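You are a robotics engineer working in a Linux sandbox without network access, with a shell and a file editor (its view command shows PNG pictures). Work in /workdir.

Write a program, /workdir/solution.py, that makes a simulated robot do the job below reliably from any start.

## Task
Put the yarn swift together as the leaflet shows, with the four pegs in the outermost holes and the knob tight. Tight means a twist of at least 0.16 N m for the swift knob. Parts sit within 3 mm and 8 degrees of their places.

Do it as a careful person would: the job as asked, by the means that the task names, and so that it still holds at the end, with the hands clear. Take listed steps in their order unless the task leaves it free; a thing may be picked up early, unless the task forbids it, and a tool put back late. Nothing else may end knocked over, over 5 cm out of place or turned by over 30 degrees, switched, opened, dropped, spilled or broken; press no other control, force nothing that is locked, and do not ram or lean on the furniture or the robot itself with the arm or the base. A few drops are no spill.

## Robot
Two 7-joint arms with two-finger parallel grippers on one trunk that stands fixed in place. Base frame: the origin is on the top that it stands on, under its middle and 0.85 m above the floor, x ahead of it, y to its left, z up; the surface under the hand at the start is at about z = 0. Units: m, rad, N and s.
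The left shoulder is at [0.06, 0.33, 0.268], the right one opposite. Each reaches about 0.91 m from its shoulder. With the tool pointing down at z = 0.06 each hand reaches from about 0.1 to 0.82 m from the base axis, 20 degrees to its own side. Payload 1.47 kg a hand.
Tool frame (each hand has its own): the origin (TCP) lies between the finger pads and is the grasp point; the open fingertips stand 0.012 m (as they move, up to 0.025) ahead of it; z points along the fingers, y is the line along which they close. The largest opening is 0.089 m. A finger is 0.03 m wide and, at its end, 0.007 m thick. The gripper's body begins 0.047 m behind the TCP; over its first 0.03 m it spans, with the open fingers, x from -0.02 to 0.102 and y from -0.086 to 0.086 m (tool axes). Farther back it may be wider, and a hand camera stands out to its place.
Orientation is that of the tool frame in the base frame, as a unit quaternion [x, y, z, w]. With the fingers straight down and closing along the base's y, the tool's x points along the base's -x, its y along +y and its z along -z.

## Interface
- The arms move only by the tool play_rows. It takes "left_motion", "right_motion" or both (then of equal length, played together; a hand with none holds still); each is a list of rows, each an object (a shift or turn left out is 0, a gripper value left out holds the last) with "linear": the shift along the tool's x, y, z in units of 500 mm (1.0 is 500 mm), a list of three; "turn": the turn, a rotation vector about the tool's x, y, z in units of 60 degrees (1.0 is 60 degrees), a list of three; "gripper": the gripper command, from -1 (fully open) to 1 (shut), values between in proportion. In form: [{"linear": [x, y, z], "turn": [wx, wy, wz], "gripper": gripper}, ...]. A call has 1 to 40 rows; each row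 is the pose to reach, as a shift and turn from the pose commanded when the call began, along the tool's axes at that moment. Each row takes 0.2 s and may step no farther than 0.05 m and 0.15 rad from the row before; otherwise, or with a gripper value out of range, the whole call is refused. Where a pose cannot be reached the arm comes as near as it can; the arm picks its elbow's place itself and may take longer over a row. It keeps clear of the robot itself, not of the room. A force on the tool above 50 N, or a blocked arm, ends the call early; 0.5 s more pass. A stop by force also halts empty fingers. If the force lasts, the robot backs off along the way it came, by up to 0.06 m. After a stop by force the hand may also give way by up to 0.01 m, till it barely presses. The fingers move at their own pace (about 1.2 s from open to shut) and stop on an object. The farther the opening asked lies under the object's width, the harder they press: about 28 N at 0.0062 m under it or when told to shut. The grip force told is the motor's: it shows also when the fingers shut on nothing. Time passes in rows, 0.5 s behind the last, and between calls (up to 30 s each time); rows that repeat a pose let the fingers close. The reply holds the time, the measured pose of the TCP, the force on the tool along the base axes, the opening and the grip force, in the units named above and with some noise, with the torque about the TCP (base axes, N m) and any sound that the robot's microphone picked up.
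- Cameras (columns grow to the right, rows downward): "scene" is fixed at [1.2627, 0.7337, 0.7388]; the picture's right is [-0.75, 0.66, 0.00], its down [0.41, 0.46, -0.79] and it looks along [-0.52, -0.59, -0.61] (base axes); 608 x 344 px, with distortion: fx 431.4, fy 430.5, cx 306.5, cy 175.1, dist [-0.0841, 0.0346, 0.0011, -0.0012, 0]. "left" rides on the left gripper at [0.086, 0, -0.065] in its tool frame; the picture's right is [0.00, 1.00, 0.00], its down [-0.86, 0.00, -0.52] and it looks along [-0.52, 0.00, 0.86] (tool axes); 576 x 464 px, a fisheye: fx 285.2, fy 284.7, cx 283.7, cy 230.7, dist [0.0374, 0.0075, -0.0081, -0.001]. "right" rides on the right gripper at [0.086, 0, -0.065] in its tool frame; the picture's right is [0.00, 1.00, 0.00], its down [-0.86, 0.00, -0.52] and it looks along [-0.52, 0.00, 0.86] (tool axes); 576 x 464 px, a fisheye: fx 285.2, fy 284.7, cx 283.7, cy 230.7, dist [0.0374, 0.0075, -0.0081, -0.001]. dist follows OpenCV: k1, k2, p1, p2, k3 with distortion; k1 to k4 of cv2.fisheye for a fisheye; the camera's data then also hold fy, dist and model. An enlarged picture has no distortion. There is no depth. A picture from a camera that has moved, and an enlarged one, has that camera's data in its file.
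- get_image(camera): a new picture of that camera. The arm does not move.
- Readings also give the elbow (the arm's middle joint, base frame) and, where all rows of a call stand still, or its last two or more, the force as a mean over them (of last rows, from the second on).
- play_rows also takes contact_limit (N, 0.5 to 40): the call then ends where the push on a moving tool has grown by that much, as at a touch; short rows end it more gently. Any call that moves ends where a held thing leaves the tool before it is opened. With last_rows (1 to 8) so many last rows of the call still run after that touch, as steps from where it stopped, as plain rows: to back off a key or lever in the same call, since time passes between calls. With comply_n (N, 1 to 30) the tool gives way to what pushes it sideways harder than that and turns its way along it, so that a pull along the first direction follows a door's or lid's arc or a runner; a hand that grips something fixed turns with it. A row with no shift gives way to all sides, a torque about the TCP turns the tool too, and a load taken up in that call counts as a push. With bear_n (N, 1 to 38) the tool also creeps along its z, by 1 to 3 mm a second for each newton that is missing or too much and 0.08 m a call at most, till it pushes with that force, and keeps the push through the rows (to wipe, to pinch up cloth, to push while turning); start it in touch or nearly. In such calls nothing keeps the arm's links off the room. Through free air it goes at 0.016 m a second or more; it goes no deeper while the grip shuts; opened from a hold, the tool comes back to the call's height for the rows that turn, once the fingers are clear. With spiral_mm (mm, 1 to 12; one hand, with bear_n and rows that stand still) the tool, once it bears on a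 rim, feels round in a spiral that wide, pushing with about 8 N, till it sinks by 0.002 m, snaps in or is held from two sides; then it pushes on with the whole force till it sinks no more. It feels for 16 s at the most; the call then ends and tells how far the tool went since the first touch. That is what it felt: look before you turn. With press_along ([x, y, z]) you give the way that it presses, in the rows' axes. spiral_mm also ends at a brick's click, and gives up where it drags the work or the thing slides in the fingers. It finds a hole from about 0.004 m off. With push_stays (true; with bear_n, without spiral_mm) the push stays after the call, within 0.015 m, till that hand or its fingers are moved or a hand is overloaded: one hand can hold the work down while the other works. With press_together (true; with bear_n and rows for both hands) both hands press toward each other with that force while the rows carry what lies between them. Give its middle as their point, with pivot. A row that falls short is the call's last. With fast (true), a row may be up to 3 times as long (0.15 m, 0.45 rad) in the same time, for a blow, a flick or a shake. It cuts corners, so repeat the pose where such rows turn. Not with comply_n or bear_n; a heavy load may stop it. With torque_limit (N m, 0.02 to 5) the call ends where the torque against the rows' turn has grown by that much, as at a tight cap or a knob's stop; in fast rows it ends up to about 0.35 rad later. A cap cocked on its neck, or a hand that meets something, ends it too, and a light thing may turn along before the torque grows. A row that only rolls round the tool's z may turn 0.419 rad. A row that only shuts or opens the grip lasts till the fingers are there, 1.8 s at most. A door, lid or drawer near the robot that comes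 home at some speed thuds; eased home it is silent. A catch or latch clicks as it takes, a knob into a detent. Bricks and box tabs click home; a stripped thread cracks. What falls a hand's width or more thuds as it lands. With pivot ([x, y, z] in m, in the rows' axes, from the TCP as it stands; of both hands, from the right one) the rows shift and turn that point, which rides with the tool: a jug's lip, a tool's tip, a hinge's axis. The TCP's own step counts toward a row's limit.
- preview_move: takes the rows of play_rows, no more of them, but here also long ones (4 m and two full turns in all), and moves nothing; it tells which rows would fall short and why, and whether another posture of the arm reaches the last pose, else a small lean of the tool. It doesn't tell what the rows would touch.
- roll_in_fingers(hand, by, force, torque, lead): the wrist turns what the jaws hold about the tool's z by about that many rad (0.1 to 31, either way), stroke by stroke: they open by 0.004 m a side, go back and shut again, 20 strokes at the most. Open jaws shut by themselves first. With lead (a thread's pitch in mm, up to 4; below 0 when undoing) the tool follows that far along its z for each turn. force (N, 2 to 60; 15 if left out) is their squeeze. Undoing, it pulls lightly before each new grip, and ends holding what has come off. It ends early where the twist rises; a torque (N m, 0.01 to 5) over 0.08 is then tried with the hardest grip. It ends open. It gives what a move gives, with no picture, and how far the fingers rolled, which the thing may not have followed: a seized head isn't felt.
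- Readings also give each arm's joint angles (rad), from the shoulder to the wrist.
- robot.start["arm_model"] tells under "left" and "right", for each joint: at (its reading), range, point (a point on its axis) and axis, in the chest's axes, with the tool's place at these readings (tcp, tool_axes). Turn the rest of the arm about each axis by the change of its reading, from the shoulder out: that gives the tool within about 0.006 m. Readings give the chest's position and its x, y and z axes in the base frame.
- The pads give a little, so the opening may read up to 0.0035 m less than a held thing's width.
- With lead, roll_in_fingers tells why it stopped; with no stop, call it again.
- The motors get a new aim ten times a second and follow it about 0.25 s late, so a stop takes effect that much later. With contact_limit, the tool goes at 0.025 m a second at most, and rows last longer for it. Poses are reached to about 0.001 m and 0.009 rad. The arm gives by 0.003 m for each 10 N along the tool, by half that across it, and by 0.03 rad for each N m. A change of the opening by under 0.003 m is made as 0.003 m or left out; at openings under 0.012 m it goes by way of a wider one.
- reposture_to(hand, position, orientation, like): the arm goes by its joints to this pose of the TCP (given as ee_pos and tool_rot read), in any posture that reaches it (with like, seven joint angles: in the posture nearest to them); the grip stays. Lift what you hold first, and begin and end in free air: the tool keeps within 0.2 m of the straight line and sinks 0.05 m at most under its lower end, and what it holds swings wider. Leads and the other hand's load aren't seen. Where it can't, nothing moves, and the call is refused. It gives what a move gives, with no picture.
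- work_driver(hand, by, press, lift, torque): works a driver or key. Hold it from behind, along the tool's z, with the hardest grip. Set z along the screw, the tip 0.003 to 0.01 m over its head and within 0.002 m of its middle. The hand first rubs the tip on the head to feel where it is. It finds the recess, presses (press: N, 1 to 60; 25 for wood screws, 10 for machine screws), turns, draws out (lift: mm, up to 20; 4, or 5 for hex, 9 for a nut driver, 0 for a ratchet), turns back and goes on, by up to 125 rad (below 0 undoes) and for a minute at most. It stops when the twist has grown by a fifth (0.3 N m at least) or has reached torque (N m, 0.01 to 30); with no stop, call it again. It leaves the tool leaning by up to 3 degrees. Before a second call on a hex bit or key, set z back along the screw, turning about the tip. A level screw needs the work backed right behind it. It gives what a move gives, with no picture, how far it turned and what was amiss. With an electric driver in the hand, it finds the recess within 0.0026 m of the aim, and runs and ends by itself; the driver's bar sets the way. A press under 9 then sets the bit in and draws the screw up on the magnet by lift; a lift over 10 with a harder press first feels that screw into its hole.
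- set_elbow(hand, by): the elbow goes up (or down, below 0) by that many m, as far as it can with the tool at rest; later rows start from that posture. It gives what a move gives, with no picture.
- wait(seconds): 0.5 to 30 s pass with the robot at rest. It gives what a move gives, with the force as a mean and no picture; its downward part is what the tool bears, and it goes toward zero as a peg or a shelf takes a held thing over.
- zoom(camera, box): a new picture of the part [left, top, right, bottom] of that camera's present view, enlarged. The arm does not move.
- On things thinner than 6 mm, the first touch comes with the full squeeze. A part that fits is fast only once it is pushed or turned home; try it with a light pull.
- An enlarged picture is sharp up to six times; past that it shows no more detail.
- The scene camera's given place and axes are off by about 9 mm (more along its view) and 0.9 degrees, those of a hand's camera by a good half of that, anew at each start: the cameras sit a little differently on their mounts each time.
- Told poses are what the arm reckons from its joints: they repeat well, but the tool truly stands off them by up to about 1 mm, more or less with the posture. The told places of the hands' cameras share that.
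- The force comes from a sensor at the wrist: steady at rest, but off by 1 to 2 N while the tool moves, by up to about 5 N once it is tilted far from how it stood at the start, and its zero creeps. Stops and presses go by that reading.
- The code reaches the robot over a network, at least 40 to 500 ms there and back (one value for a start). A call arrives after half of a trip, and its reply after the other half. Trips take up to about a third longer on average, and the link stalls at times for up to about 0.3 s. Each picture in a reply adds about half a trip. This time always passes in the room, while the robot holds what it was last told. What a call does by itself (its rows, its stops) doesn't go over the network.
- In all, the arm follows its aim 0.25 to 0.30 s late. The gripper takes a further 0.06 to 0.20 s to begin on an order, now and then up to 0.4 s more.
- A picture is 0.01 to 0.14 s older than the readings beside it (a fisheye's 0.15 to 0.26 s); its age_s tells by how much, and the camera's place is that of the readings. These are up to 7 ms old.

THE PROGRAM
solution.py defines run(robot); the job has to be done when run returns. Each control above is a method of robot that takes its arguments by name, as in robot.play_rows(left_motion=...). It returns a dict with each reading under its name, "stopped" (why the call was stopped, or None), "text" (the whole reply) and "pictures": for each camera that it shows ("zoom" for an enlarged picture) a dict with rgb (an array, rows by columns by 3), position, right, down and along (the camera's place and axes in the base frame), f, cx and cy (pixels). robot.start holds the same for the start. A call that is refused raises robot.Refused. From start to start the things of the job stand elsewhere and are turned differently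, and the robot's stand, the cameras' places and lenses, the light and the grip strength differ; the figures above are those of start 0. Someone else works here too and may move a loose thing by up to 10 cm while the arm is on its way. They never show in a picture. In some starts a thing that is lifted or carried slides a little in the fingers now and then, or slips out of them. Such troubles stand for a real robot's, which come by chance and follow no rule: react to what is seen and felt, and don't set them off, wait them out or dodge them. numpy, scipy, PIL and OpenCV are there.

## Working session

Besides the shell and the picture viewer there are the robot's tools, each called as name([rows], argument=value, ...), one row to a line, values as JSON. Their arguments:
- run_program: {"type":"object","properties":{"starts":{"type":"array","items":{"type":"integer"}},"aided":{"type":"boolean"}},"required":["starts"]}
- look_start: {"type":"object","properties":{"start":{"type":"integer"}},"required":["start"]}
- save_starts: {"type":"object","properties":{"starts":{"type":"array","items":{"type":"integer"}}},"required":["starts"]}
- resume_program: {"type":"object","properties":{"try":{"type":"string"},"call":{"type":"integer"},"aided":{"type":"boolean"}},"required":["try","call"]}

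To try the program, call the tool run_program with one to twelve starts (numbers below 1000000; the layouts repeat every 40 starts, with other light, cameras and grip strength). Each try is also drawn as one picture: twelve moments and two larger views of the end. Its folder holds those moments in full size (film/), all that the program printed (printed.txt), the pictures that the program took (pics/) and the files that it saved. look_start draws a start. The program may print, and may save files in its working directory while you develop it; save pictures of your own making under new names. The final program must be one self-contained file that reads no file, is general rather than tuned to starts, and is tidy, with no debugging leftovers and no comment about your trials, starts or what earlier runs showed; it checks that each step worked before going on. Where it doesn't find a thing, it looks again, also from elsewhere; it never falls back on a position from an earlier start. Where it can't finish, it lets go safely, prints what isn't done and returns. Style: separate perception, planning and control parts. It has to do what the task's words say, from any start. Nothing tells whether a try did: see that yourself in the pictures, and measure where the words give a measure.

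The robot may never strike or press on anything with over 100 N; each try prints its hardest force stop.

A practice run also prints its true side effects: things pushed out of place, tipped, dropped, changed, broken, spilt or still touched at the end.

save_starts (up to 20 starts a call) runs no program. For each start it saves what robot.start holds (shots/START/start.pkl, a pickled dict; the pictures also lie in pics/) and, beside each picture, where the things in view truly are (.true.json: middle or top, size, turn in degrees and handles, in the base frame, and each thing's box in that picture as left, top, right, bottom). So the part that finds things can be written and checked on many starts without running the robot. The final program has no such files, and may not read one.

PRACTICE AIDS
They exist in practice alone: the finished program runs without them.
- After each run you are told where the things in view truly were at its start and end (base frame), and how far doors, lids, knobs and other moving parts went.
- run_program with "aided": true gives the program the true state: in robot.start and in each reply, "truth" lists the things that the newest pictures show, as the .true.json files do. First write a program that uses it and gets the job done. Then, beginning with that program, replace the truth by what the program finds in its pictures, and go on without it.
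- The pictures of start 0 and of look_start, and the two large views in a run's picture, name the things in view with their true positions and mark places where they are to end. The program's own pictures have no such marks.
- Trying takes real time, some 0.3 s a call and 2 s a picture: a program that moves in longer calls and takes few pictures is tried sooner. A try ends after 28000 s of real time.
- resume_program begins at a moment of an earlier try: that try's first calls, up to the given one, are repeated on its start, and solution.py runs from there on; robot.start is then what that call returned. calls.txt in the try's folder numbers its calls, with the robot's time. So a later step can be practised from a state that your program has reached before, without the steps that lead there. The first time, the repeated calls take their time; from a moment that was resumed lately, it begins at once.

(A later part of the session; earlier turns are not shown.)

```bash
cd /workdir && cat src/e_plan.py
```

```text
# ======================================================================================
# Planning: arm postures
# ======================================================================================

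SIDES = ('left', 'right')
DOWN = np.diag([-1.0, 1.0, -1.0])       # the tool's axes with the fingers straight down
ELBOW_OUT = np.radians(22)              # the preferred lean of the elbow, away from the other arm


class Arm:
    """The kinematics and the bulk of one arm."""

    def __init__(self, start, side):
        model = start['arm_model'][side]
        chest = pose(start['chest position'], np.array(start['chest axes']).T)
        self.outward = 1.0 if side == 'left' else -1.0
        self.rest = np.array(model['at'])
        self.low, self.high = np.array(model['range']).T
        self.points = place(chest, np.array(model['point']))
        self.axes = unit(np.array(model['axis']) @ axes(chest).T)
        self.rest_tool = chest @ pose(model['tcp'], Rotation.from_matrix(np.array(model['tool_axes']).T).as_matrix())
        self.shoulder, _, upper, elbow, wrist, _, flange = self.points
        inward = -0.075 * self.outward * self.axes[1]
        bulk = [(1, self.shoulder + inward, self.shoulder + 0.3 * (upper - self.shoulder) + inward, 2, 0.06),
                (1, self.shoulder, upper, 4, 0.06), (3, elbow, elbow + 0.07 * self.outward * self.axes[3], 2, 0.058),
                (3, elbow, wrist, 6, 0.062), (5, flange, flange - 0.05 * self.axes[6] * np.sign(
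                    self.axes[6] @ axis(self.rest_tool, 2)), 2, 0.048)]
        self.carrier = np.concatenate([[joint] * count for joint, _, _, count, _ in bulk])
        self.centres = np.concatenate([np.linspace(a, b, count) for _, a, b, count, _ in bulk])
        self.radii = np.concatenate([[radius] * count for *_, count, radius in bulk])

    def frames(self, q):
        """For each joint, the motion of the link behind it from where it is at the model's readings."""
        T, out = pose(), []
        for j in range(7):
            turn = spin(self.axes[j], q[..., j] - self.rest[j])
            T = T @ pose(self.points[j] - turn @ self.points[j], turn)
            out.append(T)
        return np.stack(out, -3)

    def tool(self, q):
        return self.frames(q)[..., 6, :, :] @ self.rest_tool

    def spheres(self, q, carried):
        """Centres and radii of the spheres that cover the links and, after them, what the tool carries."""
        frames = self.frames(q)
        links = frames[..., self.carrier, :, :]
        centres = rotate(axes(links), self.centres) + origin(links)
        tool = frames[..., 6, :, :] @ self.rest_tool
        return np.concatenate([centres, place(tool, carried[:, :3])], -2), np.concatenate([self.radii, carried[:, 3]])

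    def postures(self, tools, samples=88):
        """Inverse kinematics, by stepping through the last joint: (tool index, joint angles, elbow lean, stretch)."""
        a, (S, _, _, E, W, _, F) = self.axes, self.points
        index = np.repeat(np.arange(len(tools)), samples)
        d7 = np.tile(np.linspace(self.low[6] + 0.05, self.high[6] - 0.05, samples) - self.rest[6], len(tools))
        motion, back = (tools @ inverse(self.rest_tool))[index], spin(a[6], -d7)
        reach = rotate(axes(motion), back @ (W - F) + F) + origin(motion) - S
        u, v = W - E, S - E
        across = length(np.cross(u, a[3])) * length(np.cross(v, a[3]))
        cos4 = (u @ u + v @ v - 2 * (u @ a[3]) * (v @ a[3]) - dot(reach, reach)) / (2 * across)
        index, d7, R6, reach, cos4 = (x[np.abs(cos4) < 1] for x in (index, d7, axes(motion) @ back, reach, cos4))
        fold = angle_about(a[3], u, v)
        d4 = fold - np.sign(fold) * np.arccos(cos4)
        R4, line = spin(a[3], d4), unit(reach)
        aim = swing(R4 @ u - v, line)
        a5, a6 = aim @ R4 @ a[4], R6 @ a[5]
        along = dot(a5, line) * dot(a6, line)
        cosine, sine = dot(a5, a6) - along, dot(np.cross(line, a5), a6)
        ratio = (a[4] @ a[5] - along) / np.maximum(np.hypot(cosine, sine), 1e-9)
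        R3 = spin(line, np.arctan2(sine, cosine) + [[1], [-1]] * np.arccos(np.clip(ratio, -1, 1))) @ aim
        lean = -self.outward * angle_about(line, Z, R3 @ -v)
        branch, keep = np.nonzero((np.abs(ratio) < 1) & (np.abs(lean - ELBOW_OUT) < 0.9))
        R3, lean = R3[branch, keep], lean[branch, keep]
        upper, wrist = R3 @ a[2], (R3 @ R4[keep]).swapaxes(1, 2) @ R6[keep]
        d1 = angle_about(a[0], a[1], np.array([1, -1])[:, None, None] * np.cross(a[0], upper))
        d2 = angle_about(a[1], a[2], rotate(spin(a[0], -d1), upper))
        d3 = angle_about(a[2], a[1], spin(a[1], -d2) @ spin(a[0], -d1) @ R3 @ a[1])
        d5 = angle_about(a[4], a[5], wrist @ a[5])
        d6 = angle_about(a[5], a[4], spin(a[4], -d5) @ wrist @ a[4])
        middle = (self.low + self.high) / 2
        q = wrap(np.stack(np.broadcast_arrays(d1, d2, d3, d4[keep], d5, d6, d7[keep]), -1) + self.rest - middle) + middle
        branch, good = np.nonzero(np.all((q > self.low + 0.03) & (q < self.high - 0.03), -1) & (np.abs(q[..., 2]) < 1.9))
        return index[keep][good], q[branch, good], lean[good], length(reach[keep][good])


def least_of_each(index, cost, values, count):
    """For each index below count: the value with the least cost, and that cost (inf where there is none)."""
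    order = np.argsort(-cost)
    best, least = np.zeros((count, values.shape[1])), np.full(count, np.inf)
    best[index[order]], least[index[order]] = values[order], cost[order]
    return best, least


def gaps(solids, centres, radii, margin=0.0):
    """For each solid, how near the spheres come to it (over the last axis of spheres)."""
    return np.array([(s.distance(centres, margin) - radii).min(-1) for s in solids] + [np.ones(centres.shape[:-2])])


def sphere_gap(centres, radii, others, other_radii):
    return (length(centres[..., :, None, :] - others[..., None, :, :]) - radii[:, None] - other_radii).min((-1, -2))


def shortfall(gap, wanted):
    """0 where the gap is as wanted or more, 1 where it is shut."""
    return np.maximum(1 - gap / wanted, 0)


def between(a, b, count):
    """Evenly spaced poses from a to b."""
    share = np.linspace(0, 1, count)[:, None]
    turn = rotation_vector(b @ inverse(a))
    return nudged(a, share * np.concatenate([origin(b) - origin(a), turn]))


def backed_off(tools, distance):
    return shifted(tools, -distance * axis(tools, 2))


# ======================================================================================
# Planning: grasps, placings, viewpoints and routes
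# ======================================================================================

COARSE_HAND = np.concatenate([PALM_SPHERES[21:], mm([[0, 35, -20, 35], [0, -35, -20, 35], [0, 0, 5, 25]])])
HOVER, LIFT, RETREAT = 0.07, 0.03, 0.05


def approach_opening(kind):
    return kind.width + 0.013


def release_opening(kind):
    return kind.width + 0.008


def hand_spheres(*openings):
    return np.concatenate([PALM_SPHERES] + [finger_spheres(opening) for opening in openings])


def part_spheres(kind, hold):
    """Spheres that cover a held part, in the tool frame."""
    half = kind.solids[0].half
    radius = half.min()
    centres = lattice(*[np.linspace(radius - h, h - radius, int(np.ceil(1.2 * (h - radius) / radius)) + 1) for h in half])
    return np.column_stack([place(hold, centres), np.full(len(centres), radius)])


def holds(kind):
    """The ways to hold a part, as its poses in the tool frame; the fingertips end above its underside."""
    out, tip = [], fingertip(kind.width)
    for lean in np.radians(sorted({*kind.leans, *np.negative(kind.leans)}, key=abs)):
        R, low_side = spin(Y, lean) @ DOWN, -np.sign(lean)
        if kind is PEG:
            out.append(inverse(pose(0.033 * Z - R @ [0, 0, tip - 0.006 - 0.01 * np.cos(lean)], R)))
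            continue
        height = kind.grip_span[0] - (R @ [0.0145 * low_side, 0, tip])[2]
        for off_centre in [0.0] if kind in ARMS else mm(0, 4, 8) * low_side if lean else mm(0, 6, -6):
            out.append(inverse(pose(height * Z - level(R @ [off_centre, 0, tip - 0.006]), R)))
    return np.array(out)


def pinched(hold):
    """The hold as closing pads make it: in their middle, with the part's y along theirs."""
    up = unit(axis(hold, 2) * [1, 0, 1])
    return pose(origin(hold) * [1, 0, 1], np.column_stack([np.cross(Y, up), Y, up]))


def seating_tool(kind, seat, hold, near):
    """The tool pose, turned like `near`, that has the held part on its seat."""
    turn = angle_about(Z, axis(seat.pose, 1), axis(near @ hold, 1))
    return seat.pose @ pose(R=spin(Z, np.round(turn / np.pi) * np.pi if kind in ARMS else turn)) @ inverse(hold)


def following(tool, kind, before, after):
    """The tool pose, moved as a part has moved."""
    R = axes(after) @ axes(before).T if kind in ARMS else swing(axis(before, 2), axis(after, 2))
    return pose(origin(after), R) @ shifted(tool, -origin(before))


def pad_contact(kind, hold):
    """Over what length the pads lie against a part held so."""
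    points = place(hold, np.linspace(*kind.grip_span, 30)[:, None] * Z)
    depth = fingertip(kind.width) - PAD_INSET - points[..., 2]
    inside = (np.abs(points[..., 0]) < PAD_HALF_WIDTH) & (depth > 0) & (depth < PAD_LENGTH)
    return inside.mean(-1) * np.ptp(kind.grip_span)


def turns_about(kind, T):
    """The part's pose, turned about its own z in all the ways that it is taken or put."""
    if kind not in ARMS:
        side = np.cross(Z, axis(T, 2)) if abs(axis(T, 2)[2]) < 0.99 else Y
        T = T @ pose(R=spin(Z, angle_about(axis(T, 2), axis(T, 1), side)))
    return T @ pose(R=spin(Z, np.arange(kind.turns) * 2 * np.pi / kind.turns))


@dataclass
class Seat:
    """Where a part belongs: a point on another thing, reached straight down from `depth` above it."""
    base: Thing
    offset: np.ndarray              # the part's middle in the frame of the base
    depth: float
    short: float = 0.0015           # how far above its place the fingers let it go
    angle: float = 0.0              # the bearing of its x
    across: Thing = None            # an arm that it has to cross at right angles

    @property
    def pose(self):
        angle = bearing(axis(self.across.pose, 0)) + np.pi / 2 if self.across else self.angle
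        return pose(origin(self.base.pose @ pose(self.offset)), spin(Z, angle))


@dataclass
class Reach:
    """A tool pose for one hand, and the posture in which the arm comes to it."""
    side: str
    tool: np.ndarray
    posture: np.ndarray
    cost: float


@dataclass
class Route:
    """A way to a tool pose: straight to `rise`, by the joints to `over`, then straight on; or straight all the way."""
    cost: float
    postures: np.ndarray
    rise: np.ndarray = None
    over: Reach = None


class Planner:
    def __init__(self, start, scene):
        self.arms = {side: Arm(start, side) for side in SIDES}
        self.scene = scene
        self.shunned = {side: [] for side in SIDES}     # postures that have not worked
        self.trunk = [Solid(pose(0.35 * Z), np.array([0.04, 0.04, 0.35]), True)] + [
            Solid(pose(level(arm.shoulder) + 0.165 * Z), np.array([0.066, 0.066, 0.165]), True) for arm in self.arms.values()]

    def supposing(self, things):
        """A planner for the same table with these things on it."""
        other = copy.copy(self)
        other.scene = Scene(self.scene.board, self.scene.racks, list(things))
        return other

    def exposure(self, side, centres, radii, ceiling):
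        """How far the spheres dip below the ceiling away from the board, where nothing is known of the table."""
        away = np.minimum(self.scene.off_board(centres) - 0.09, length(level(centres - self.arms[side].shoulder)) - 0.15)
        return np.minimum(np.clip(away + radii, 0, 0.1), np.clip(ceiling - centres[..., 2] + radii, 0, 0.1)).max(-1) / 0.1

    def body_gap(self, side, centres, radii):
        """How near the forearm and hand come to the trunk, to their own upper arm and to the table."""
        carrier = self.arms[side].carrier
        near, far = np.sum(carrier == 1), len(carrier) - 5
        outer, outer_radii = centres[..., far:, :], radii[far:]
        own = sphere_gap(outer, outer_radii, centres[..., :near, :], radii[:near])
        trunk = gaps(self.trunk, centres[..., near:, :], radii[near:]).min(0)
        table = (centres[..., near:len(carrier), 2] - radii[near:len(carrier)]).min(-1) - 0.1
        return np.minimum(np.minimum(own, trunk), table + 0.04)

    def postures(self, side, tools, near=None):
        """The easiest posture for each tool pose and its cost; with near, the nearest posture and how far it is."""
        arm = self.arms[side]
        index, q, lean, stretch = arm.postures(tools)
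        if near is not None:
            return least_of_each(index, np.abs(q - np.broadcast_to(near, (len(tools), 7))[index]).max(1), q, len(tools))
        centres, radii = arm.spheres(q, COARSE_HAND)
        gap = self.body_gap(side, centres, radii)
        other = level(self.arms[SIDES[side == 'left']].shoulder)
        crowding = Solid(pose(other + 0.25 * Z), np.array([0.085, 0.085, 0.25]), True).distance(centres) - radii
        cost = (((lean - ELBOW_OUT) / 0.45) ** 2 + 3 * shortfall(np.minimum(q - arm.low, arm.high - q).min(1), 0.35) ** 2
                + 2 * (np.maximum(stretch - 0.61, 0) / 0.03) ** 2 + 3 * (np.abs(q[:, 4]) > 1.75)
                + 6 * shortfall(gap, 0.05) ** 2 + 6 * shortfall(crowding.min(1), 0.06) ** 2
                + 3 * self.exposure(side, centres, radii, 0.3))
        for failed in self.shunned[side]:
            cost += 8 * shortfall(np.abs(q - failed).max(1), 0.7)
        return least_of_each(index, np.where(gap > 0.005, cost, np.inf), q, len(tools))

    def crowding(self, paths, spheres, solids):
        """The cost of how near the hand comes to things along each path of tool poses; inf where it touches."""
        centres = place(paths, spheres[:, :3]).reshape(len(paths), -1, 3)
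        radii, middle = np.tile(spheres[:, 3], paths.shape[1]), origin(paths).mean((0, 1))
        room = gaps([s for s in solids if s.distance(middle) < 0.22], centres, radii, 0.0015)
        floor = gaps(self.scene.ground(), centres, radii).min(0)
        cost = (0.008 / (np.maximum(room, 0) + 0.004)) ** 2
        return np.where((room.min(0) > 0) & (floor > 0), cost.sum(0), np.inf)

    def rate(self, side, tools, cost, stops, now):
        """Adds the arm's cost to that of each tool pose; the arm comes from stops[0] and passes the others."""
        cost, postures = cost.copy(), np.zeros((len(tools), 7))
        live = np.flatnonzero(np.isfinite(cost))
        if len(live):
            q, strain = self.postures(side, tools[live])
            cost[live] += strain
            live, q = live[np.isfinite(strain)], q[np.isfinite(strain)]
        for stop in stops[::-1] if len(live) else ():
            postures[live], change = self.postures(side, stop[live], q)
< truncated lines 298-307 >
...+ s.half[2] < thing.pose[2, 3] - thing.kind.height / 3]
        depth = gaps(self.scene.ground() + under, place(tools, spheres[:, :3]), spheres[:, 3]).min(0)
        return shifted(tools, np.clip(0.0008 - depth, 0, 0.02)[:, None] * Z)

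    def grasps(self, thing, side, now, ways=None, without=()):
        """Tool poses that take the thing, with their costs and postures; a row for each way to hold it."""
        kind, solids = thing.kind, self.scene.solids([thing, *without])
        ways = holds(kind) if ways is None else ways
        frames = turns_about(kind, thing.pose)
        tools = (frames[None] @ inverse(ways)[:, None]).reshape(-1, 4, 4)
        spheres = hand_spheres(approach_opening(kind), kind.width)
        tools = self.clear_of_ground(thing, tools)
        contact = pad_contact(kind, inverse(tools) @ thing.pose)
        cost = np.where(contact > 0.0025, 0.008 / (contact + 1e-6), np.inf) + 1.5 * angle_between(axis(tools, 2), -Z)
        live = np.isfinite(cost)
        if live.any():
            cost[live] += self.crowding(self.grasp_paths(tools[live]), spheres, solids)
        cost, postures = self.rate(side, tools, cost, [backed_off(tools, HOVER), shifted(tools, LIFT * Z)], now)
        return [x.reshape(len(ways), len(frames), *x.shape[1:]) for x in (tools, cost, postures)]

    def best_grasps(self, thing, joints, bias, count):
        """The easiest few grasps of the thing by either hand: their tool poses and costs."""
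        rated = {side: self.grasps(thing, side, joints[side]) for side in SIDES}
        tools = np.concatenate([rated[side][0].reshape(-1, 4, 4) for side in SIDES])
        cost = np.concatenate([rated[side][1].ravel() + bias[side] for side in SIDES])
        best = np.argsort(cost)[:min(count, np.isfinite(cost).sum())]
        return tools[best], cost[best]

    def placings(self, thing, seat, side, now, ways):
        """Tool poses that set the held thing on its seat, with their costs and postures; a row for each hold."""
        kind = thing.kind
        frames = turns_about(kind, shifted(seat.pose, seat.short * Z))
        tools = (frames[None] @ inverse(ways)[:, None]).reshape(-1, 4, 4)
        lean = angle_between(axis(tools, 2), -Z)
        above = shifted(tools, (seat.depth + 0.02) * Z)
        paths = np.stack([tools, shifted(tools, seat.depth / 2 * Z), above, backed_off(tools, RETREAT / 2),
                          backed_off(tools, RETREAT)], 1)
        cost = self.crowding(paths, hand_spheres(release_opening(kind)), self.scene.solids([thing])) + 1.5 * lean
        cost, postures = self.rate(side, tools, cost, [above, backed_off(tools, RETREAT)], now)
        return [x.reshape(len(ways), len(frames), *x.shape[1:]) for x in (tools, cost, postures)]

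    def pick(self, thing, seat, joints, bias):
        """The best grasp of the thing from which the same hand can bring it to its seat; None if there is none."""
        best = None
        for side in sorted(bias, key=bias.get):
            if best is not None and best.cost < bias[side] + 3:
                break
            tools, cost, postures = self.grasps(thing, side, joints[side])
            usable = np.isfinite(cost).any(1)
            if usable.any():
                onward = self.placings(thing, seat, side, joints[side], holds(thing.kind)[usable])[1]
                cost[usable] += onward.min(1)[:, None] + bias[side]
                best = min(filter(None, [best, cheapest(side, tools, cost, postures)]), key=lambda r: r.cost, default=None)
        return best

    def screwing_grasp(self, knob, joints, bias):
        """An upright grasp of the knob that leaves the wrist room to turn."""
        options = []
        for side in SIDES:
            tools, cost, postures = self.grasps(Thing(KNOB, pose(origin(knob.pose))), side, joints[side], holds(KNOB)[:1], [knob])
            options.append(cheapest(side, tools, cost + bias[side] + 0.3 * np.abs(postures[..., 6]), postures))
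        return min(filter(None, options), key=lambda reach: reach.cost, default=None)

    def put(self, thing, seat, side, now, hold):
        return cheapest(side, *self.placings(thing, seat, side, now, hold[None]))

    def viewpoints(self, target, distance, side, now, mount, opening, avoid=(), without=()):
        """The best tool pose for looking down on the target, from another side than the places to avoid."""
        yaw, tilt, across, up = np.radians(lattice(np.arange(0, 360, 30), [0, 15, 30], [-22, 0, 22], [0, 22])).T
        R = spin(Z, yaw) @ spin(Y, tilt) @ DOWN
        sight = rotate(R @ axes(mount), unit(np.stack([np.tan(across), -np.tan(up), np.ones_like(up)], -1)))
        eyes = target - distance * sight
        tools = pose(eyes - R @ origin(mount), R)
        solids, spheres = self.scene.solids(), hand_spheres(opening)
        room = gaps(solids + self.scene.ground(), place(tools, spheres[:, :3]), spheres[:, 3]).min(0)
        cost = np.where(room > 0.025, 6 * angle_between(sight, -Z) ** 2, np.inf)
        rays = np.linspace(target - 0.02 * sight, eyes, 25, axis=1)
        cost += 8 * shortfall(gaps(self.scene.solids(without), rays, 0.0).min(0), 0.018) * bool(without)
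        for eye in avoid:
            cost += 8 * shortfall(angle_between(eyes - target, eye - target), 0.6)
        return cheapest(side, tools, *self.rate(side, tools, cost, [tools], now))

    def raised(self, side, tool, posture, height):
        """The tool brought up to the height, and in toward the shoulder as far as its reach needs; with its posture."""
        if tool[2, 3] >= height:
            return tool, posture
        inward = unit(level(self.arms[side].shoulder - origin(tool)))
        tools = shifted(tool, (height - tool[2, 3]) * Z + np.array([0, 0.015, 0.03, 0.06, 0.1, 0.15])[:, None] * inward)
        postures, change = self.postures(side, tools, posture)
        best = np.argmin(change + 0.25 * np.arange(len(tools)))
        return (tools[best], postures[best]) if change[best] < 1.2 else (tool, posture)

    def path_cost(self, side, postures, spheres, solids, wanted, tools=None):
        """The risk of going through these postures; with tools, the hand follows those poses exactly."""
        centres, radii = self.arms[side].spheres(postures, spheres)
        if tools is not None:
            centres[:, -len(spheres):] = place(tools, spheres[:, :3])
        moving = len(self.arms[side].carrier) - 5
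        room = gaps(solids + self.scene.ground(), centres[:, moving:], radii[moving:]).min(0)
        room = room - min(room[0], room[-1], 0) * (tools is not None)
        body = self.body_gap(side, centres, radii)
        return (10 * shortfall(room.min(), wanted) + 100 * (room.min() < -0.001) + 10 * shortfall(body.min(), 0.02)
                + 3 * self.exposure(side, centres, radii, 0.32).mean())

    def route(self, tool, posture, goal, spheres, without=()):
        """The safest way from the tool pose and posture to the goal."""
        side, solids, found = goal.side, self.scene.solids(without), []
        if length(origin(goal.tool) - origin(tool)) < 0.15 and np.abs(goal.posture - posture).max() < 0.6:
            way = np.linspace(posture, goal.posture, 12)
            found.append(Route(self.path_cost(side, way, spheres, solids, 0.008, between(tool, goal.tool, 12)) - 1, way))
        for height in (0.0, 0.17, 0.21, 0.25, 0.3, 0.36):
            up, up_posture = self.raised(side, tool, posture, height)
            over, over_posture = self.raised(side, goal.tool, goal.posture, height)
            legs = [np.linspace(a, b, count) for a, b, count in
                    ((posture, up_posture, 8), (up_posture, over_posture, 30), (over_posture, goal.posture, 8))]
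            cost = (self.path_cost(side, legs[1], spheres, solids, 0.03) + 5 * height
                    + 0.3 * self.path_cost(side, legs[0], spheres, solids, 0.003, between(tool, up, 8))
                    + 0.3 * self.path_cost(side, legs[2], spheres, solids, 0.003, between(over, goal.tool, 8)))
            found.append(Route(cost, np.concatenate(legs), up, Reach(side, over, over_posture, cost)))
        return min(found, key=lambda route: route.cost)

    def sidestep(self, side, tool, posture, spheres, without):
        """A level step out from under whatever keeps the hand's load from rising; None if there is none."""
        solids = self.scene.solids(without)
        tools = shifted(tool, np.concatenate([ring(radius, 0.0, 12) for radius in (0.03, 0.06, 0.09, 0.13)]))
        paths = np.array([np.concatenate([between(tool, T, 6), between(T, shifted(T, 0.1 * Z), 8)]) for T in tools])
        room = gaps(solids, place(paths, spheres[:, :3]), spheres[:, 3]).min(0)
        cost = 10 * shortfall(room[:, 1:].min(1), 0.015) + 10 * length(origin(tools) - origin(tool))
        postures, change = self.postures(side, tools, posture)
        return cheapest(side, tools, np.where((room[:, 1:].min(1) > 0) & (change < 1), cost, np.inf), postures)

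    def beside(self, reach, tools, spheres, without=()):
        """The roomiest of some tool poses near a known one, in a posture like its own; the first where all have room."""
        postures, change = self.postures(reach.side, tools, reach.posture)
        room = gaps(self.scene.solids(without), place(tools, spheres[:, :3]), spheres[:, 3]).min(0)
        cost = 4 * shortfall(room, 0.01) + change + 0.3 * np.arange(len(tools))
        return cheapest(reach.side, tools, np.where(change < 1.2, cost, np.inf), postures)

    def arm_gap(self, side, postures, spheres, other_postures):
        """For each posture of the other arm, how near this arm comes to its outer links in any of its postures."""
        other = self.arms[SIDES[side == 'left']]
        centres, radii = self.arms[side].spheres(postures[::3], spheres)
        others, other_radii = other.spheres(other_postures, COARSE_HAND)
        outer = np.sum(other.carrier == 1) - 1
        return sphere_gap(centres.reshape(-1, 3), np.tile(radii, len(centres)), others[:, outer:], other_radii[outer:])

    def parking(self, side, now, other_postures, other_spheres):
        """A high posture before the arm's own shoulder, turned outward as far as the other arm's work needs."""
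        arm = self.arms[side]
        out, yaw = np.radians(lattice(np.arange(0, 101, 20), np.arange(0, 360, 45))).T
        tools = pose(level(arm.shoulder) + 0.33 * heading(arm.outward * out) + 0.37 * Z, spin(Z, yaw) @ DOWN)
        cost, postures = self.rate(side, tools, 1.5 * out, [tools], now)
        room = self.arm_gap(SIDES[side == 'left'], other_postures, other_spheres, postures)
        return cheapest(side, tools, cost + 20 * shortfall(room, 0.12), postures)


def cheapest(side, tools, cost, postures):
    best = np.unravel_index(np.argmin(cost), cost.shape)
    return Reach(side, tools[best], postures[best], cost[best]) if np.isfinite(cost[best]) else None


# ======================================================================================
# Planning: the places of the parts
# ======================================================================================

def spindle_seat(foot, kind, underside, **more):
    """The seat of a part that goes over the spindle till its underside is that high above the foot's sole."""
    return Seat(foot, (underside + kind.height / 2) * Z, SPINDLE_TOP - underside, **more)


def lower_arm_seat(foot, angle):
    return spindle_seat(foot, LOWER_ARM, CROSS_BOTTOM, angle=angle)


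def upper_arm_seat(foot, lower):
    """The fingers meet the lower arm when the notches are half way into each other; from there it sinks by itself."""
    return spindle_seat(foot, UPPER_ARM, CROSS_BOTTOM, short=ARM_HEIGHT / 2 + 0.0005, across=lower)


def peg_seats(arms):
    return [Seat(arm, np.array([end * HOLES[-1], 0, ARM_HEIGHT / 2 + PEG_LENGTH / 2 - TENON]), TENON)
            for arm in arms for end in (1, -1)]


def laid_cross(foot, angle):
    lower = Thing(LOWER_ARM, lower_arm_seat(foot, angle).pose)
    return [lower, Thing(UPPER_ARM, upper_arm_seat(foot, lower).pose)]


def cross_angle(planner, foot, arms, later, joints, bias):
    """The bearing for the lower arm that leaves the most room for the arms, their holes and the parts taken later."""
    angles = np.radians(np.arange(0, 180, 7.5))
    crosses = [laid_cross(foot, angle) for angle in angles]
    others = planner.scene.solids([foot, *arms]) + planner.trunk
    spheres = np.array([np.concatenate([part_spheres(arm.kind, arm.pose) for arm in cross]) for cross in crosses])
    total = 60 * shortfall(gaps(others, spheres[..., :3], spheres[..., 3]).min(0), 0.035) ** 2
    column = Solid(arms[1].pose, arms[1].solids()[0].half + Z)         # the upper arm has to come up past the lower one
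    lower = spheres[:, :spheres.shape[1] // 2]
    total += 100 * shortfall(gaps([column], lower[..., :3], lower[..., 3]).min(0), 0.025) ** 2
    for thing in [arms[1], *later]:
        tools, cost = planner.best_grasps(thing, joints, bias, 40)
        paths, hand = planner.grasp_paths(tools), hand_spheres(approach_opening(thing.kind))
        for i, cross in enumerate(crosses if len(cost) else ()):
            solids = [solid for arm in cross if arm.kind is not thing.kind for solid in arm.solids()]
            hindrance = np.min(cost + planner.crowding(paths, hand, solids)) - cost.min()
            total[i] += min(hindrance, 6 if thing.kind in (WASHER, KNOB) else 30)
    bare = planner.supposing(thing for thing in planner.scene.things if thing not in arms)

    def strain(i):
        steps = [(LOWER_ARM, lower_arm_seat(foot, angles[i])), (UPPER_ARM, upper_arm_seat(foot, crosses[i][0]))]
        steps += [(PEG, seat) for seat in peg_seats(crosses[i])]
        return sum(min(40, *(bare.placings(Thing(kind, seat.pose), seat, side, joints[side], holds(kind)[:7:3])[1].min() + bias[side]
                             for side in SIDES)) for kind, seat in steps)

    return angles[min(np.argsort(total)[:6], key=lambda i: total[i] + 0.5 * strain(i))]


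def spare_seat(planner, thing, side, now, others=()):
    """A free place on the board, near the thing, from which the hand can take it again; None if there is none."""
    scene = planner.supposing([*planner.scene.things, *others]).scene
    spots = scene.spots(0.02, -0.025)
    low, high = (gaps(scene.solids([thing]), spots[:, None] + height * Z, 0.0).min(0) for height in (0.012, 0.07))
    cost = 20 * shortfall(low, 0.05) ** 2 + 20 * shortfall(high, 0.1) ** 2 + 3 * length(spots - origin(thing.pose))
    rated = []
    for spot in spots[np.argsort(np.where(low > 0.022, cost, np.inf))[:8]]:
        seat = Seat(Thing(HOLE, pose(spot)), thing.kind.height / 2 * Z, 0.0, 0.0005)
        moved = Thing(thing.kind, seat.pose)
        trial = planner.supposing([moved] + [other for other in scene.things if other is not thing])
        rated.append((trial.grasps(moved, side, now, holds(thing.kind)[:1])[1].min(), seat))
    cost, seat = min(rated, key=lambda pair: pair[0])
    return seat if np.isfinite(cost) else None
```

```bash
cd /workdir && cat src/f_control.py
```

```text
# ======================================================================================
# Control: one hand
# ======================================================================================

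class Trouble(Exception):
    """A step did not go as planned; the job looks again and tries anew."""


class Slipped(Trouble):
    """The part has left the fingers."""


class Impossible(Exception):
    """The job cannot be finished."""


class Link:
    """The robot, with its newest readings."""

    def __init__(self, robot):
        self.robot, self.readings = robot, robot.start

    def call(self, name, **arguments):
        reply = getattr(self.robot, name)(**arguments)
        if 'left_ee_pos' in reply:
            self.readings = reply
        return reply


class Hand:
    def __init__(self, link, side):
        self.link, self.side = link, side
        self.lens = View(link.robot.start['pictures'][side])
        self.told_mount = inverse(self.tool) @ self.lens.pose
        self.correction = np.eye(4)         # from the camera's told place to its true one
        self.calibrated = False
        self.thing, self.hold = None, None  # what the fingers hold, and its pose in the tool frame

    def reading(self, name):
        return np.array(self.link.readings[f'{self.side}_{name}'], float)

    @property
    def tool(self):
        return pose(self.reading('ee_pos'), Rotation.from_quat(self.reading('tool_rot')).as_matrix())

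    @property
    def joints(self):
        return self.reading('joint angles')

    @property
    def opening(self):
        return float(np.clip(self.reading('width'), 0, FULL_OPENING))

    @property
    def mount(self):
        return self.told_mount @ self.correction

    def spheres(self):
        """Spheres that cover the hand and its load, in the tool frame."""
        load = [part_spheres(self.thing.kind, self.hold)] if self.thing else []
        return np.concatenate([hand_spheres(self.opening), *load])

    def near(self, thing):
        """The corners of the thing that lie near the fingers."""
        return thing.hull()[length(thing.hull() - origin(self.tool)) < 0.125]

    def act(self, name, **arguments):
        """Makes a call that moves this hand and tells why it was stopped, if it was."""
        try:
            reply = self.link.call(name, **arguments)
        except self.link.robot.Refused as refusal:
            raise Trouble(f'{name} was refused: {refusal}') from None
        if self.thing:
            self.thing.pose = self.tool @ self.hold
            if self.opening < self.thing.kind.width - 0.007 or 'left the tool' in (reply['stopped'] or ''):
                self.thing = None
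                raise Slipped('the part slipped out of the fingers')
        return reply['stopped']

    def play(self, targets, **options):
        """Goes through these tool poses, a row for each."""
        rows = [{'linear': (origin(T) / 0.5).tolist(), 'turn': (rotation_vector(T) / np.radians(60)).tolist()}
                for T in inverse(self.tool) @ np.array(targets)]
        return self.act('play_rows', **{f'{self.side}_motion': rows}, **options)

    def slide(self, target, step=0.03, **options):
        """Goes straight to the tool pose, by at most that step in each row."""
        change = inverse(self.tool) @ target
        count = np.clip(np.ceil(max(length(origin(change)) / step, length(rotation_vector(change)) / 0.11)), 1, 40)
        return self.play(between(self.tool, target, int(count) + 1)[1:], **options)

    def move(self, target, step=0.03):
        """Slides through free air."""
        stopped = self.slide(target, step)
        if not stopped and length(origin(self.tool) - origin(target)) > 0.003:
            stopped = self.slide(target, step)
        if stopped or length(origin(self.tool) - origin(target)) > 0.006:
            raise Trouble(f'the hand did not get there: {stopped}')

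    def swing(self, target, posture):
        """Goes by the joints to the tool pose, in that posture."""
        stopped = self.act('reposture_to', hand=self.side, position=origin(target).tolist(), like=posture.tolist(),
                           orientation=Rotation.from_matrix(axes(target)).as_quat().tolist())
        if stopped:
            raise Trouble(f'the arm did not get there: {stopped}')

    def line_up(self, target, point=np.zeros(3), tolerance=0.0003):
        """Brings a point of the tool frame to its place in the target pose.

        The joints stick a little, but alike on like moves; so each try comes down from above and makes up for the last miss.
        """
        self.move(target)
        for _ in range(4):
            miss = origin(target @ pose(point)) - origin(self.tool @ pose(point))
            if length(level(miss)) < tolerance:
                break
            self.play([shifted(self.tool, miss + height * Z) for height in (0.004, 0.008, 0.008, 0.004, 0.0)])

    def grip(self, opening):
        command = float(np.clip(1 - 2 * opening / FULL_OPENING, -1, 1))
        self.act('play_rows', **{f'{self.side}_motion': [{'gripper': command}]})

    def release(self):
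        kind, self.thing = self.thing.kind, None
        self.grip(release_opening(kind))

    def rest(self):
        """Lets the arm settle and tells the force on the tool."""
        self.act('wait', seconds=0.5)
        return self.reading('contact_force')

    def view(self, points=None):
        """A picture from where the hand stands, with the fingers still in it; enlarged round the points if there are any."""
        if points is None:
            return View(self.link.call('get_image', camera=self.side)['pictures'][self.side], self.correction)
        self.lens.pose = self.tool @ self.mount
        size = np.array(self.lens.clear.shape[::-1])
        pixels = np.clip(self.lens.project(points), 0, size)
        half = np.clip(np.ptp(pixels, axis=0).max() / 2 + 12, 48, 180)
        centre = np.clip((pixels.min(0) + pixels.max(0)) / 2, half, size - half)
        box = [int(value) for value in (*(centre - half), *(centre + half))]
        return View(self.link.call('zoom', camera=self.side, box=box)['pictures']['zoom'], self.correction)

    def look(self, points=None):
        """A view with the gripper masked."""
        return self.view(points).hide([place(self.tool, hull) for hull in gripper_hulls(self.opening)])

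    def calibrate(self):
        """Finds how the camera sits on its mount, by the open fingers."""
        fingers = np.split(place(self.tool, OPEN_FINGERS.edges[:, 0]), 2)
        change = mount_correction([self.view(points) for points in fingers], self.tool)
        if change is not None:
            self.correction, self.calibrated = self.correction @ change, True


# ======================================================================================
# Control: getting about and looking
# ======================================================================================

class Crew:
    """Both hands at the table: takes them from place to place and keeps the scene up to date by their cameras."""

    def __init__(self, robot):
        self.link = Link(robot)
        self.hands = {side: Hand(self.link, side) for side in SIDES}
        self.scene = Scene(pose(BOARD_SIZE[2] * Z))
        self.planner = Planner(robot.start, self.scene)
        self.working = None

    def joints(self):
        return {side: hand.joints for side, hand in self.hands.items()}

    def holder(self, thing):
        return next((hand for hand in self.hands.values() if hand.thing is thing), None)

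    def bias(self):
        """The cost of using each hand; changing hands takes time."""
        return {side: 3.0 * (self.working not in (None, side)) for side in SIDES}

    def travel(self, reach, busy=True):
        """Takes a hand to a tool pose; if it is busy with the job, the other arm first gets out of its way."""
        if reach is None:
            raise Trouble('there is no way to get there')
        hand, other = self.hands[reach.side], self.hands[SIDES[reach.side == 'left']]
        spheres = hand.spheres()
        route = self.planner.route(hand.tool, hand.joints, reach, spheres, [hand.thing])
        if route.cost > 25 and hand.thing:
            step = self.planner.sidestep(hand.side, hand.tool, hand.joints, spheres, [hand.thing])
            if step:
                hand.move(step.tool, 0.01)
                route = self.planner.route(hand.tool, hand.joints, reach, spheres, [hand.thing])
        if busy:
            self.working = hand.side
            if self.planner.arm_gap(hand.side, route.postures, spheres, other.joints[None])[0] < 0.09:
                self.travel(self.planner.parking(other.side, other.joints, route.postures, spheres), False)
        try:
            if route.over:
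                if length(origin(route.rise) - origin(hand.tool)) > 0.002:
                    hand.move(route.rise)
                hand.swing(route.over.tool, route.over.posture)
            if not route.over or route.over.tool is not reach.tool:
                hand.move(reach.tool)
        except Trouble as trouble:
            if not isinstance(trouble, Slipped):
                self.planner.shunned[hand.side].append(reach.posture)
            raise
        return hand

    def go_and_see(self, target, distance, avoid=(), without=()):
        """Takes the handiest camera to that distance over the target, and returns its hand."""
        options = []
        for side, hand in self.hands.items():
            reach = self.planner.viewpoints(target, distance, side, hand.joints, hand.mount, FULL_OPENING, avoid, without)
            options += [(reach.cost + self.bias()[side], side, reach)] if reach and not hand.thing else []
        hand = self.travel(min(options)[2] if options else None)
        if hand.opening < FULL_OPENING - 0.002:
            hand.grip(FULL_OPENING)
        hand.rest()
        if not hand.calibrated:
            hand.calibrate()
        return hand

    def watch(self, hand, thing, points=None, without=()):
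        """An enlarged view of the thing, or of these points of it, with all masked that may hide it."""
        return self.scene.mask(hand.look(thing.hull() if points is None else points), thing, without)

    def measure(self, hand, thing, spread, points=None, least=GOOD_SUPPORT):
        """Sets the pose of a thing that has moved by about the spread, in its own axes; False if it is not seen there."""
        found = fit([self.watch(hand, thing, points)], shape_at(thing.kind, thing.pose), thing.pose, spread, axes(thing.pose))
        if found.support > least:
            thing.pose = found.pose
        return found.support > least

    def measure_hold(self, hand):
        thing = hand.thing
        found = fit_held(thing.kind, hand.look(hand.near(thing)), thing.pose)
        if found.support > GOOD_SUPPORT:
            thing.pose, hand.hold = found.pose, inverse(hand.tool) @ found.pose
        return found.support > GOOD_SUPPORT

    def spot(self, hand, overview, kind, count, without=(), rough=None):
        """Up to `count` things of this kind that the scene does not have yet: guessed in the overview, proved enlarged."""
        found = []
        for guess in guesses(kind, [overview], self.scene, without) if rough is None else rough:
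            known = Scene(self.scene.board, self.scene.racks, self.scene.things + found)
            if len(found) == count or known.is_taken(guess, without):
                continue
            thing = Thing(kind, guess)
            around = origin(guess) + (thing.hull() - origin(guess)) * (1.8 if kind in (WASHER, KNOB) else 1.15)
            view = known.mask(copy.deepcopy(overview) if kind in ARMS else hand.look(around), thing, without)
            result = settle_pose(kind, [view], guess, 0.008 if kind is PEG else 0.005)
            thing.pose = result.pose
            if result.support > SURE_SUPPORT and shown_share(view, thing) > 0.5 and not known.is_taken(thing.pose, without):
                found.append(thing)
        return found

    def find_the_board(self):
        """Sets the board's rough pose from the first pictures, or else from looks round the table."""
        views = [View(self.link.robot.start['pictures']['scene'])] + [hand.look() for hand in self.hands.values()]
        for angle in np.radians([0, -40, 40, -75, 75]):
            board = find_board(views)
            if board is not None:
                self.scene.board = board
                return
            views.append(self.go_and_see(0.5 * heading(angle), 0.5).look())
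        raise Impossible('the board with the kit was not found')

    def stations(self, near):
        """Points over the board and then round it to look down on, those near the given point first."""
        over, around = (place(self.scene.board, lattice(along, across, [0.0]))
                        for along, across in (([0.0, -0.2, 0.2], [0.0]), ([0.0, -0.33, 0.33], [-0.17, 0.17])))
        return [point for group in (over, around) for point in group[np.argsort(length(group - near))]]

    def survey(self):
        """Finds the whole kit."""
        self.find_the_board()
        scene, eyes = self.scene, []
        wanted = {FOOT: 1, PEG: 4, LOWER_ARM: 2, WASHER: 2, KNOB: 1}
        for station in self.stations(origin(scene.board)):
            unseen = Solid(scene.board, np.array([*BOARD_SIZE[:2] / 2, RACK_HEIGHT + PEG_LENGTH]))
            scene.racks, racks = [unseen], scene.racks
            try:
                hand = self.go_and_see(station, 0.34, eyes)
            except Trouble:
                continue
            finally:
                scene.racks = racks
            overview = hand.look()
            if not eyes:
                scene.board = fit([overview], FELT, find_board([overview]), [0.02, 0.02, 0, 0, 0, 0.04]).pose
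            eyes.append(origin(overview.pose))
            for kind in [kind for kind in wanted if wanted[kind]]:
                for thing in self.spot(hand, overview, kind, wanted[kind]):
                    if kind is LOWER_ARM and not notch_is_up([hand.look(place(thing.pose, ring(0.03, 0.0)))], thing.pose):
                        thing.kind = UPPER_ARM
                    scene.things.append(thing)
                    wanted[kind] -= 1
                scene.racks = racks_under(scene.of(PEG), scene.board)
            if not any(wanted.values()):
                return
        raise Impossible('not found: ' + ', '.join(kind.name for kind in wanted if wanted[kind]))

    def search(self, thing):
        """Finds a thing that is not where it was: from above its last place first, then from all round."""
        last, eyes = level(origin(thing.pose)), []
        for station in [last, *self.stations(last)]:
            try:
                hand = self.go_and_see(station, 0.32, eyes)
            except Trouble:
                continue
            overview = hand.look()
            eyes.append(origin(overview.pose))
            rough = guesses(thing.kind, [overview], self.scene, [thing])
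            if thing.kind is PEG:
                rough = lying_peg_guesses([overview], self.scene, [thing]) + rough
            for found in self.spot(hand, overview, thing.kind, 1, [thing], rough):
                thing.pose = found.pose
                return
        raise Impossible(f'the {thing.kind.name} was lost')
```

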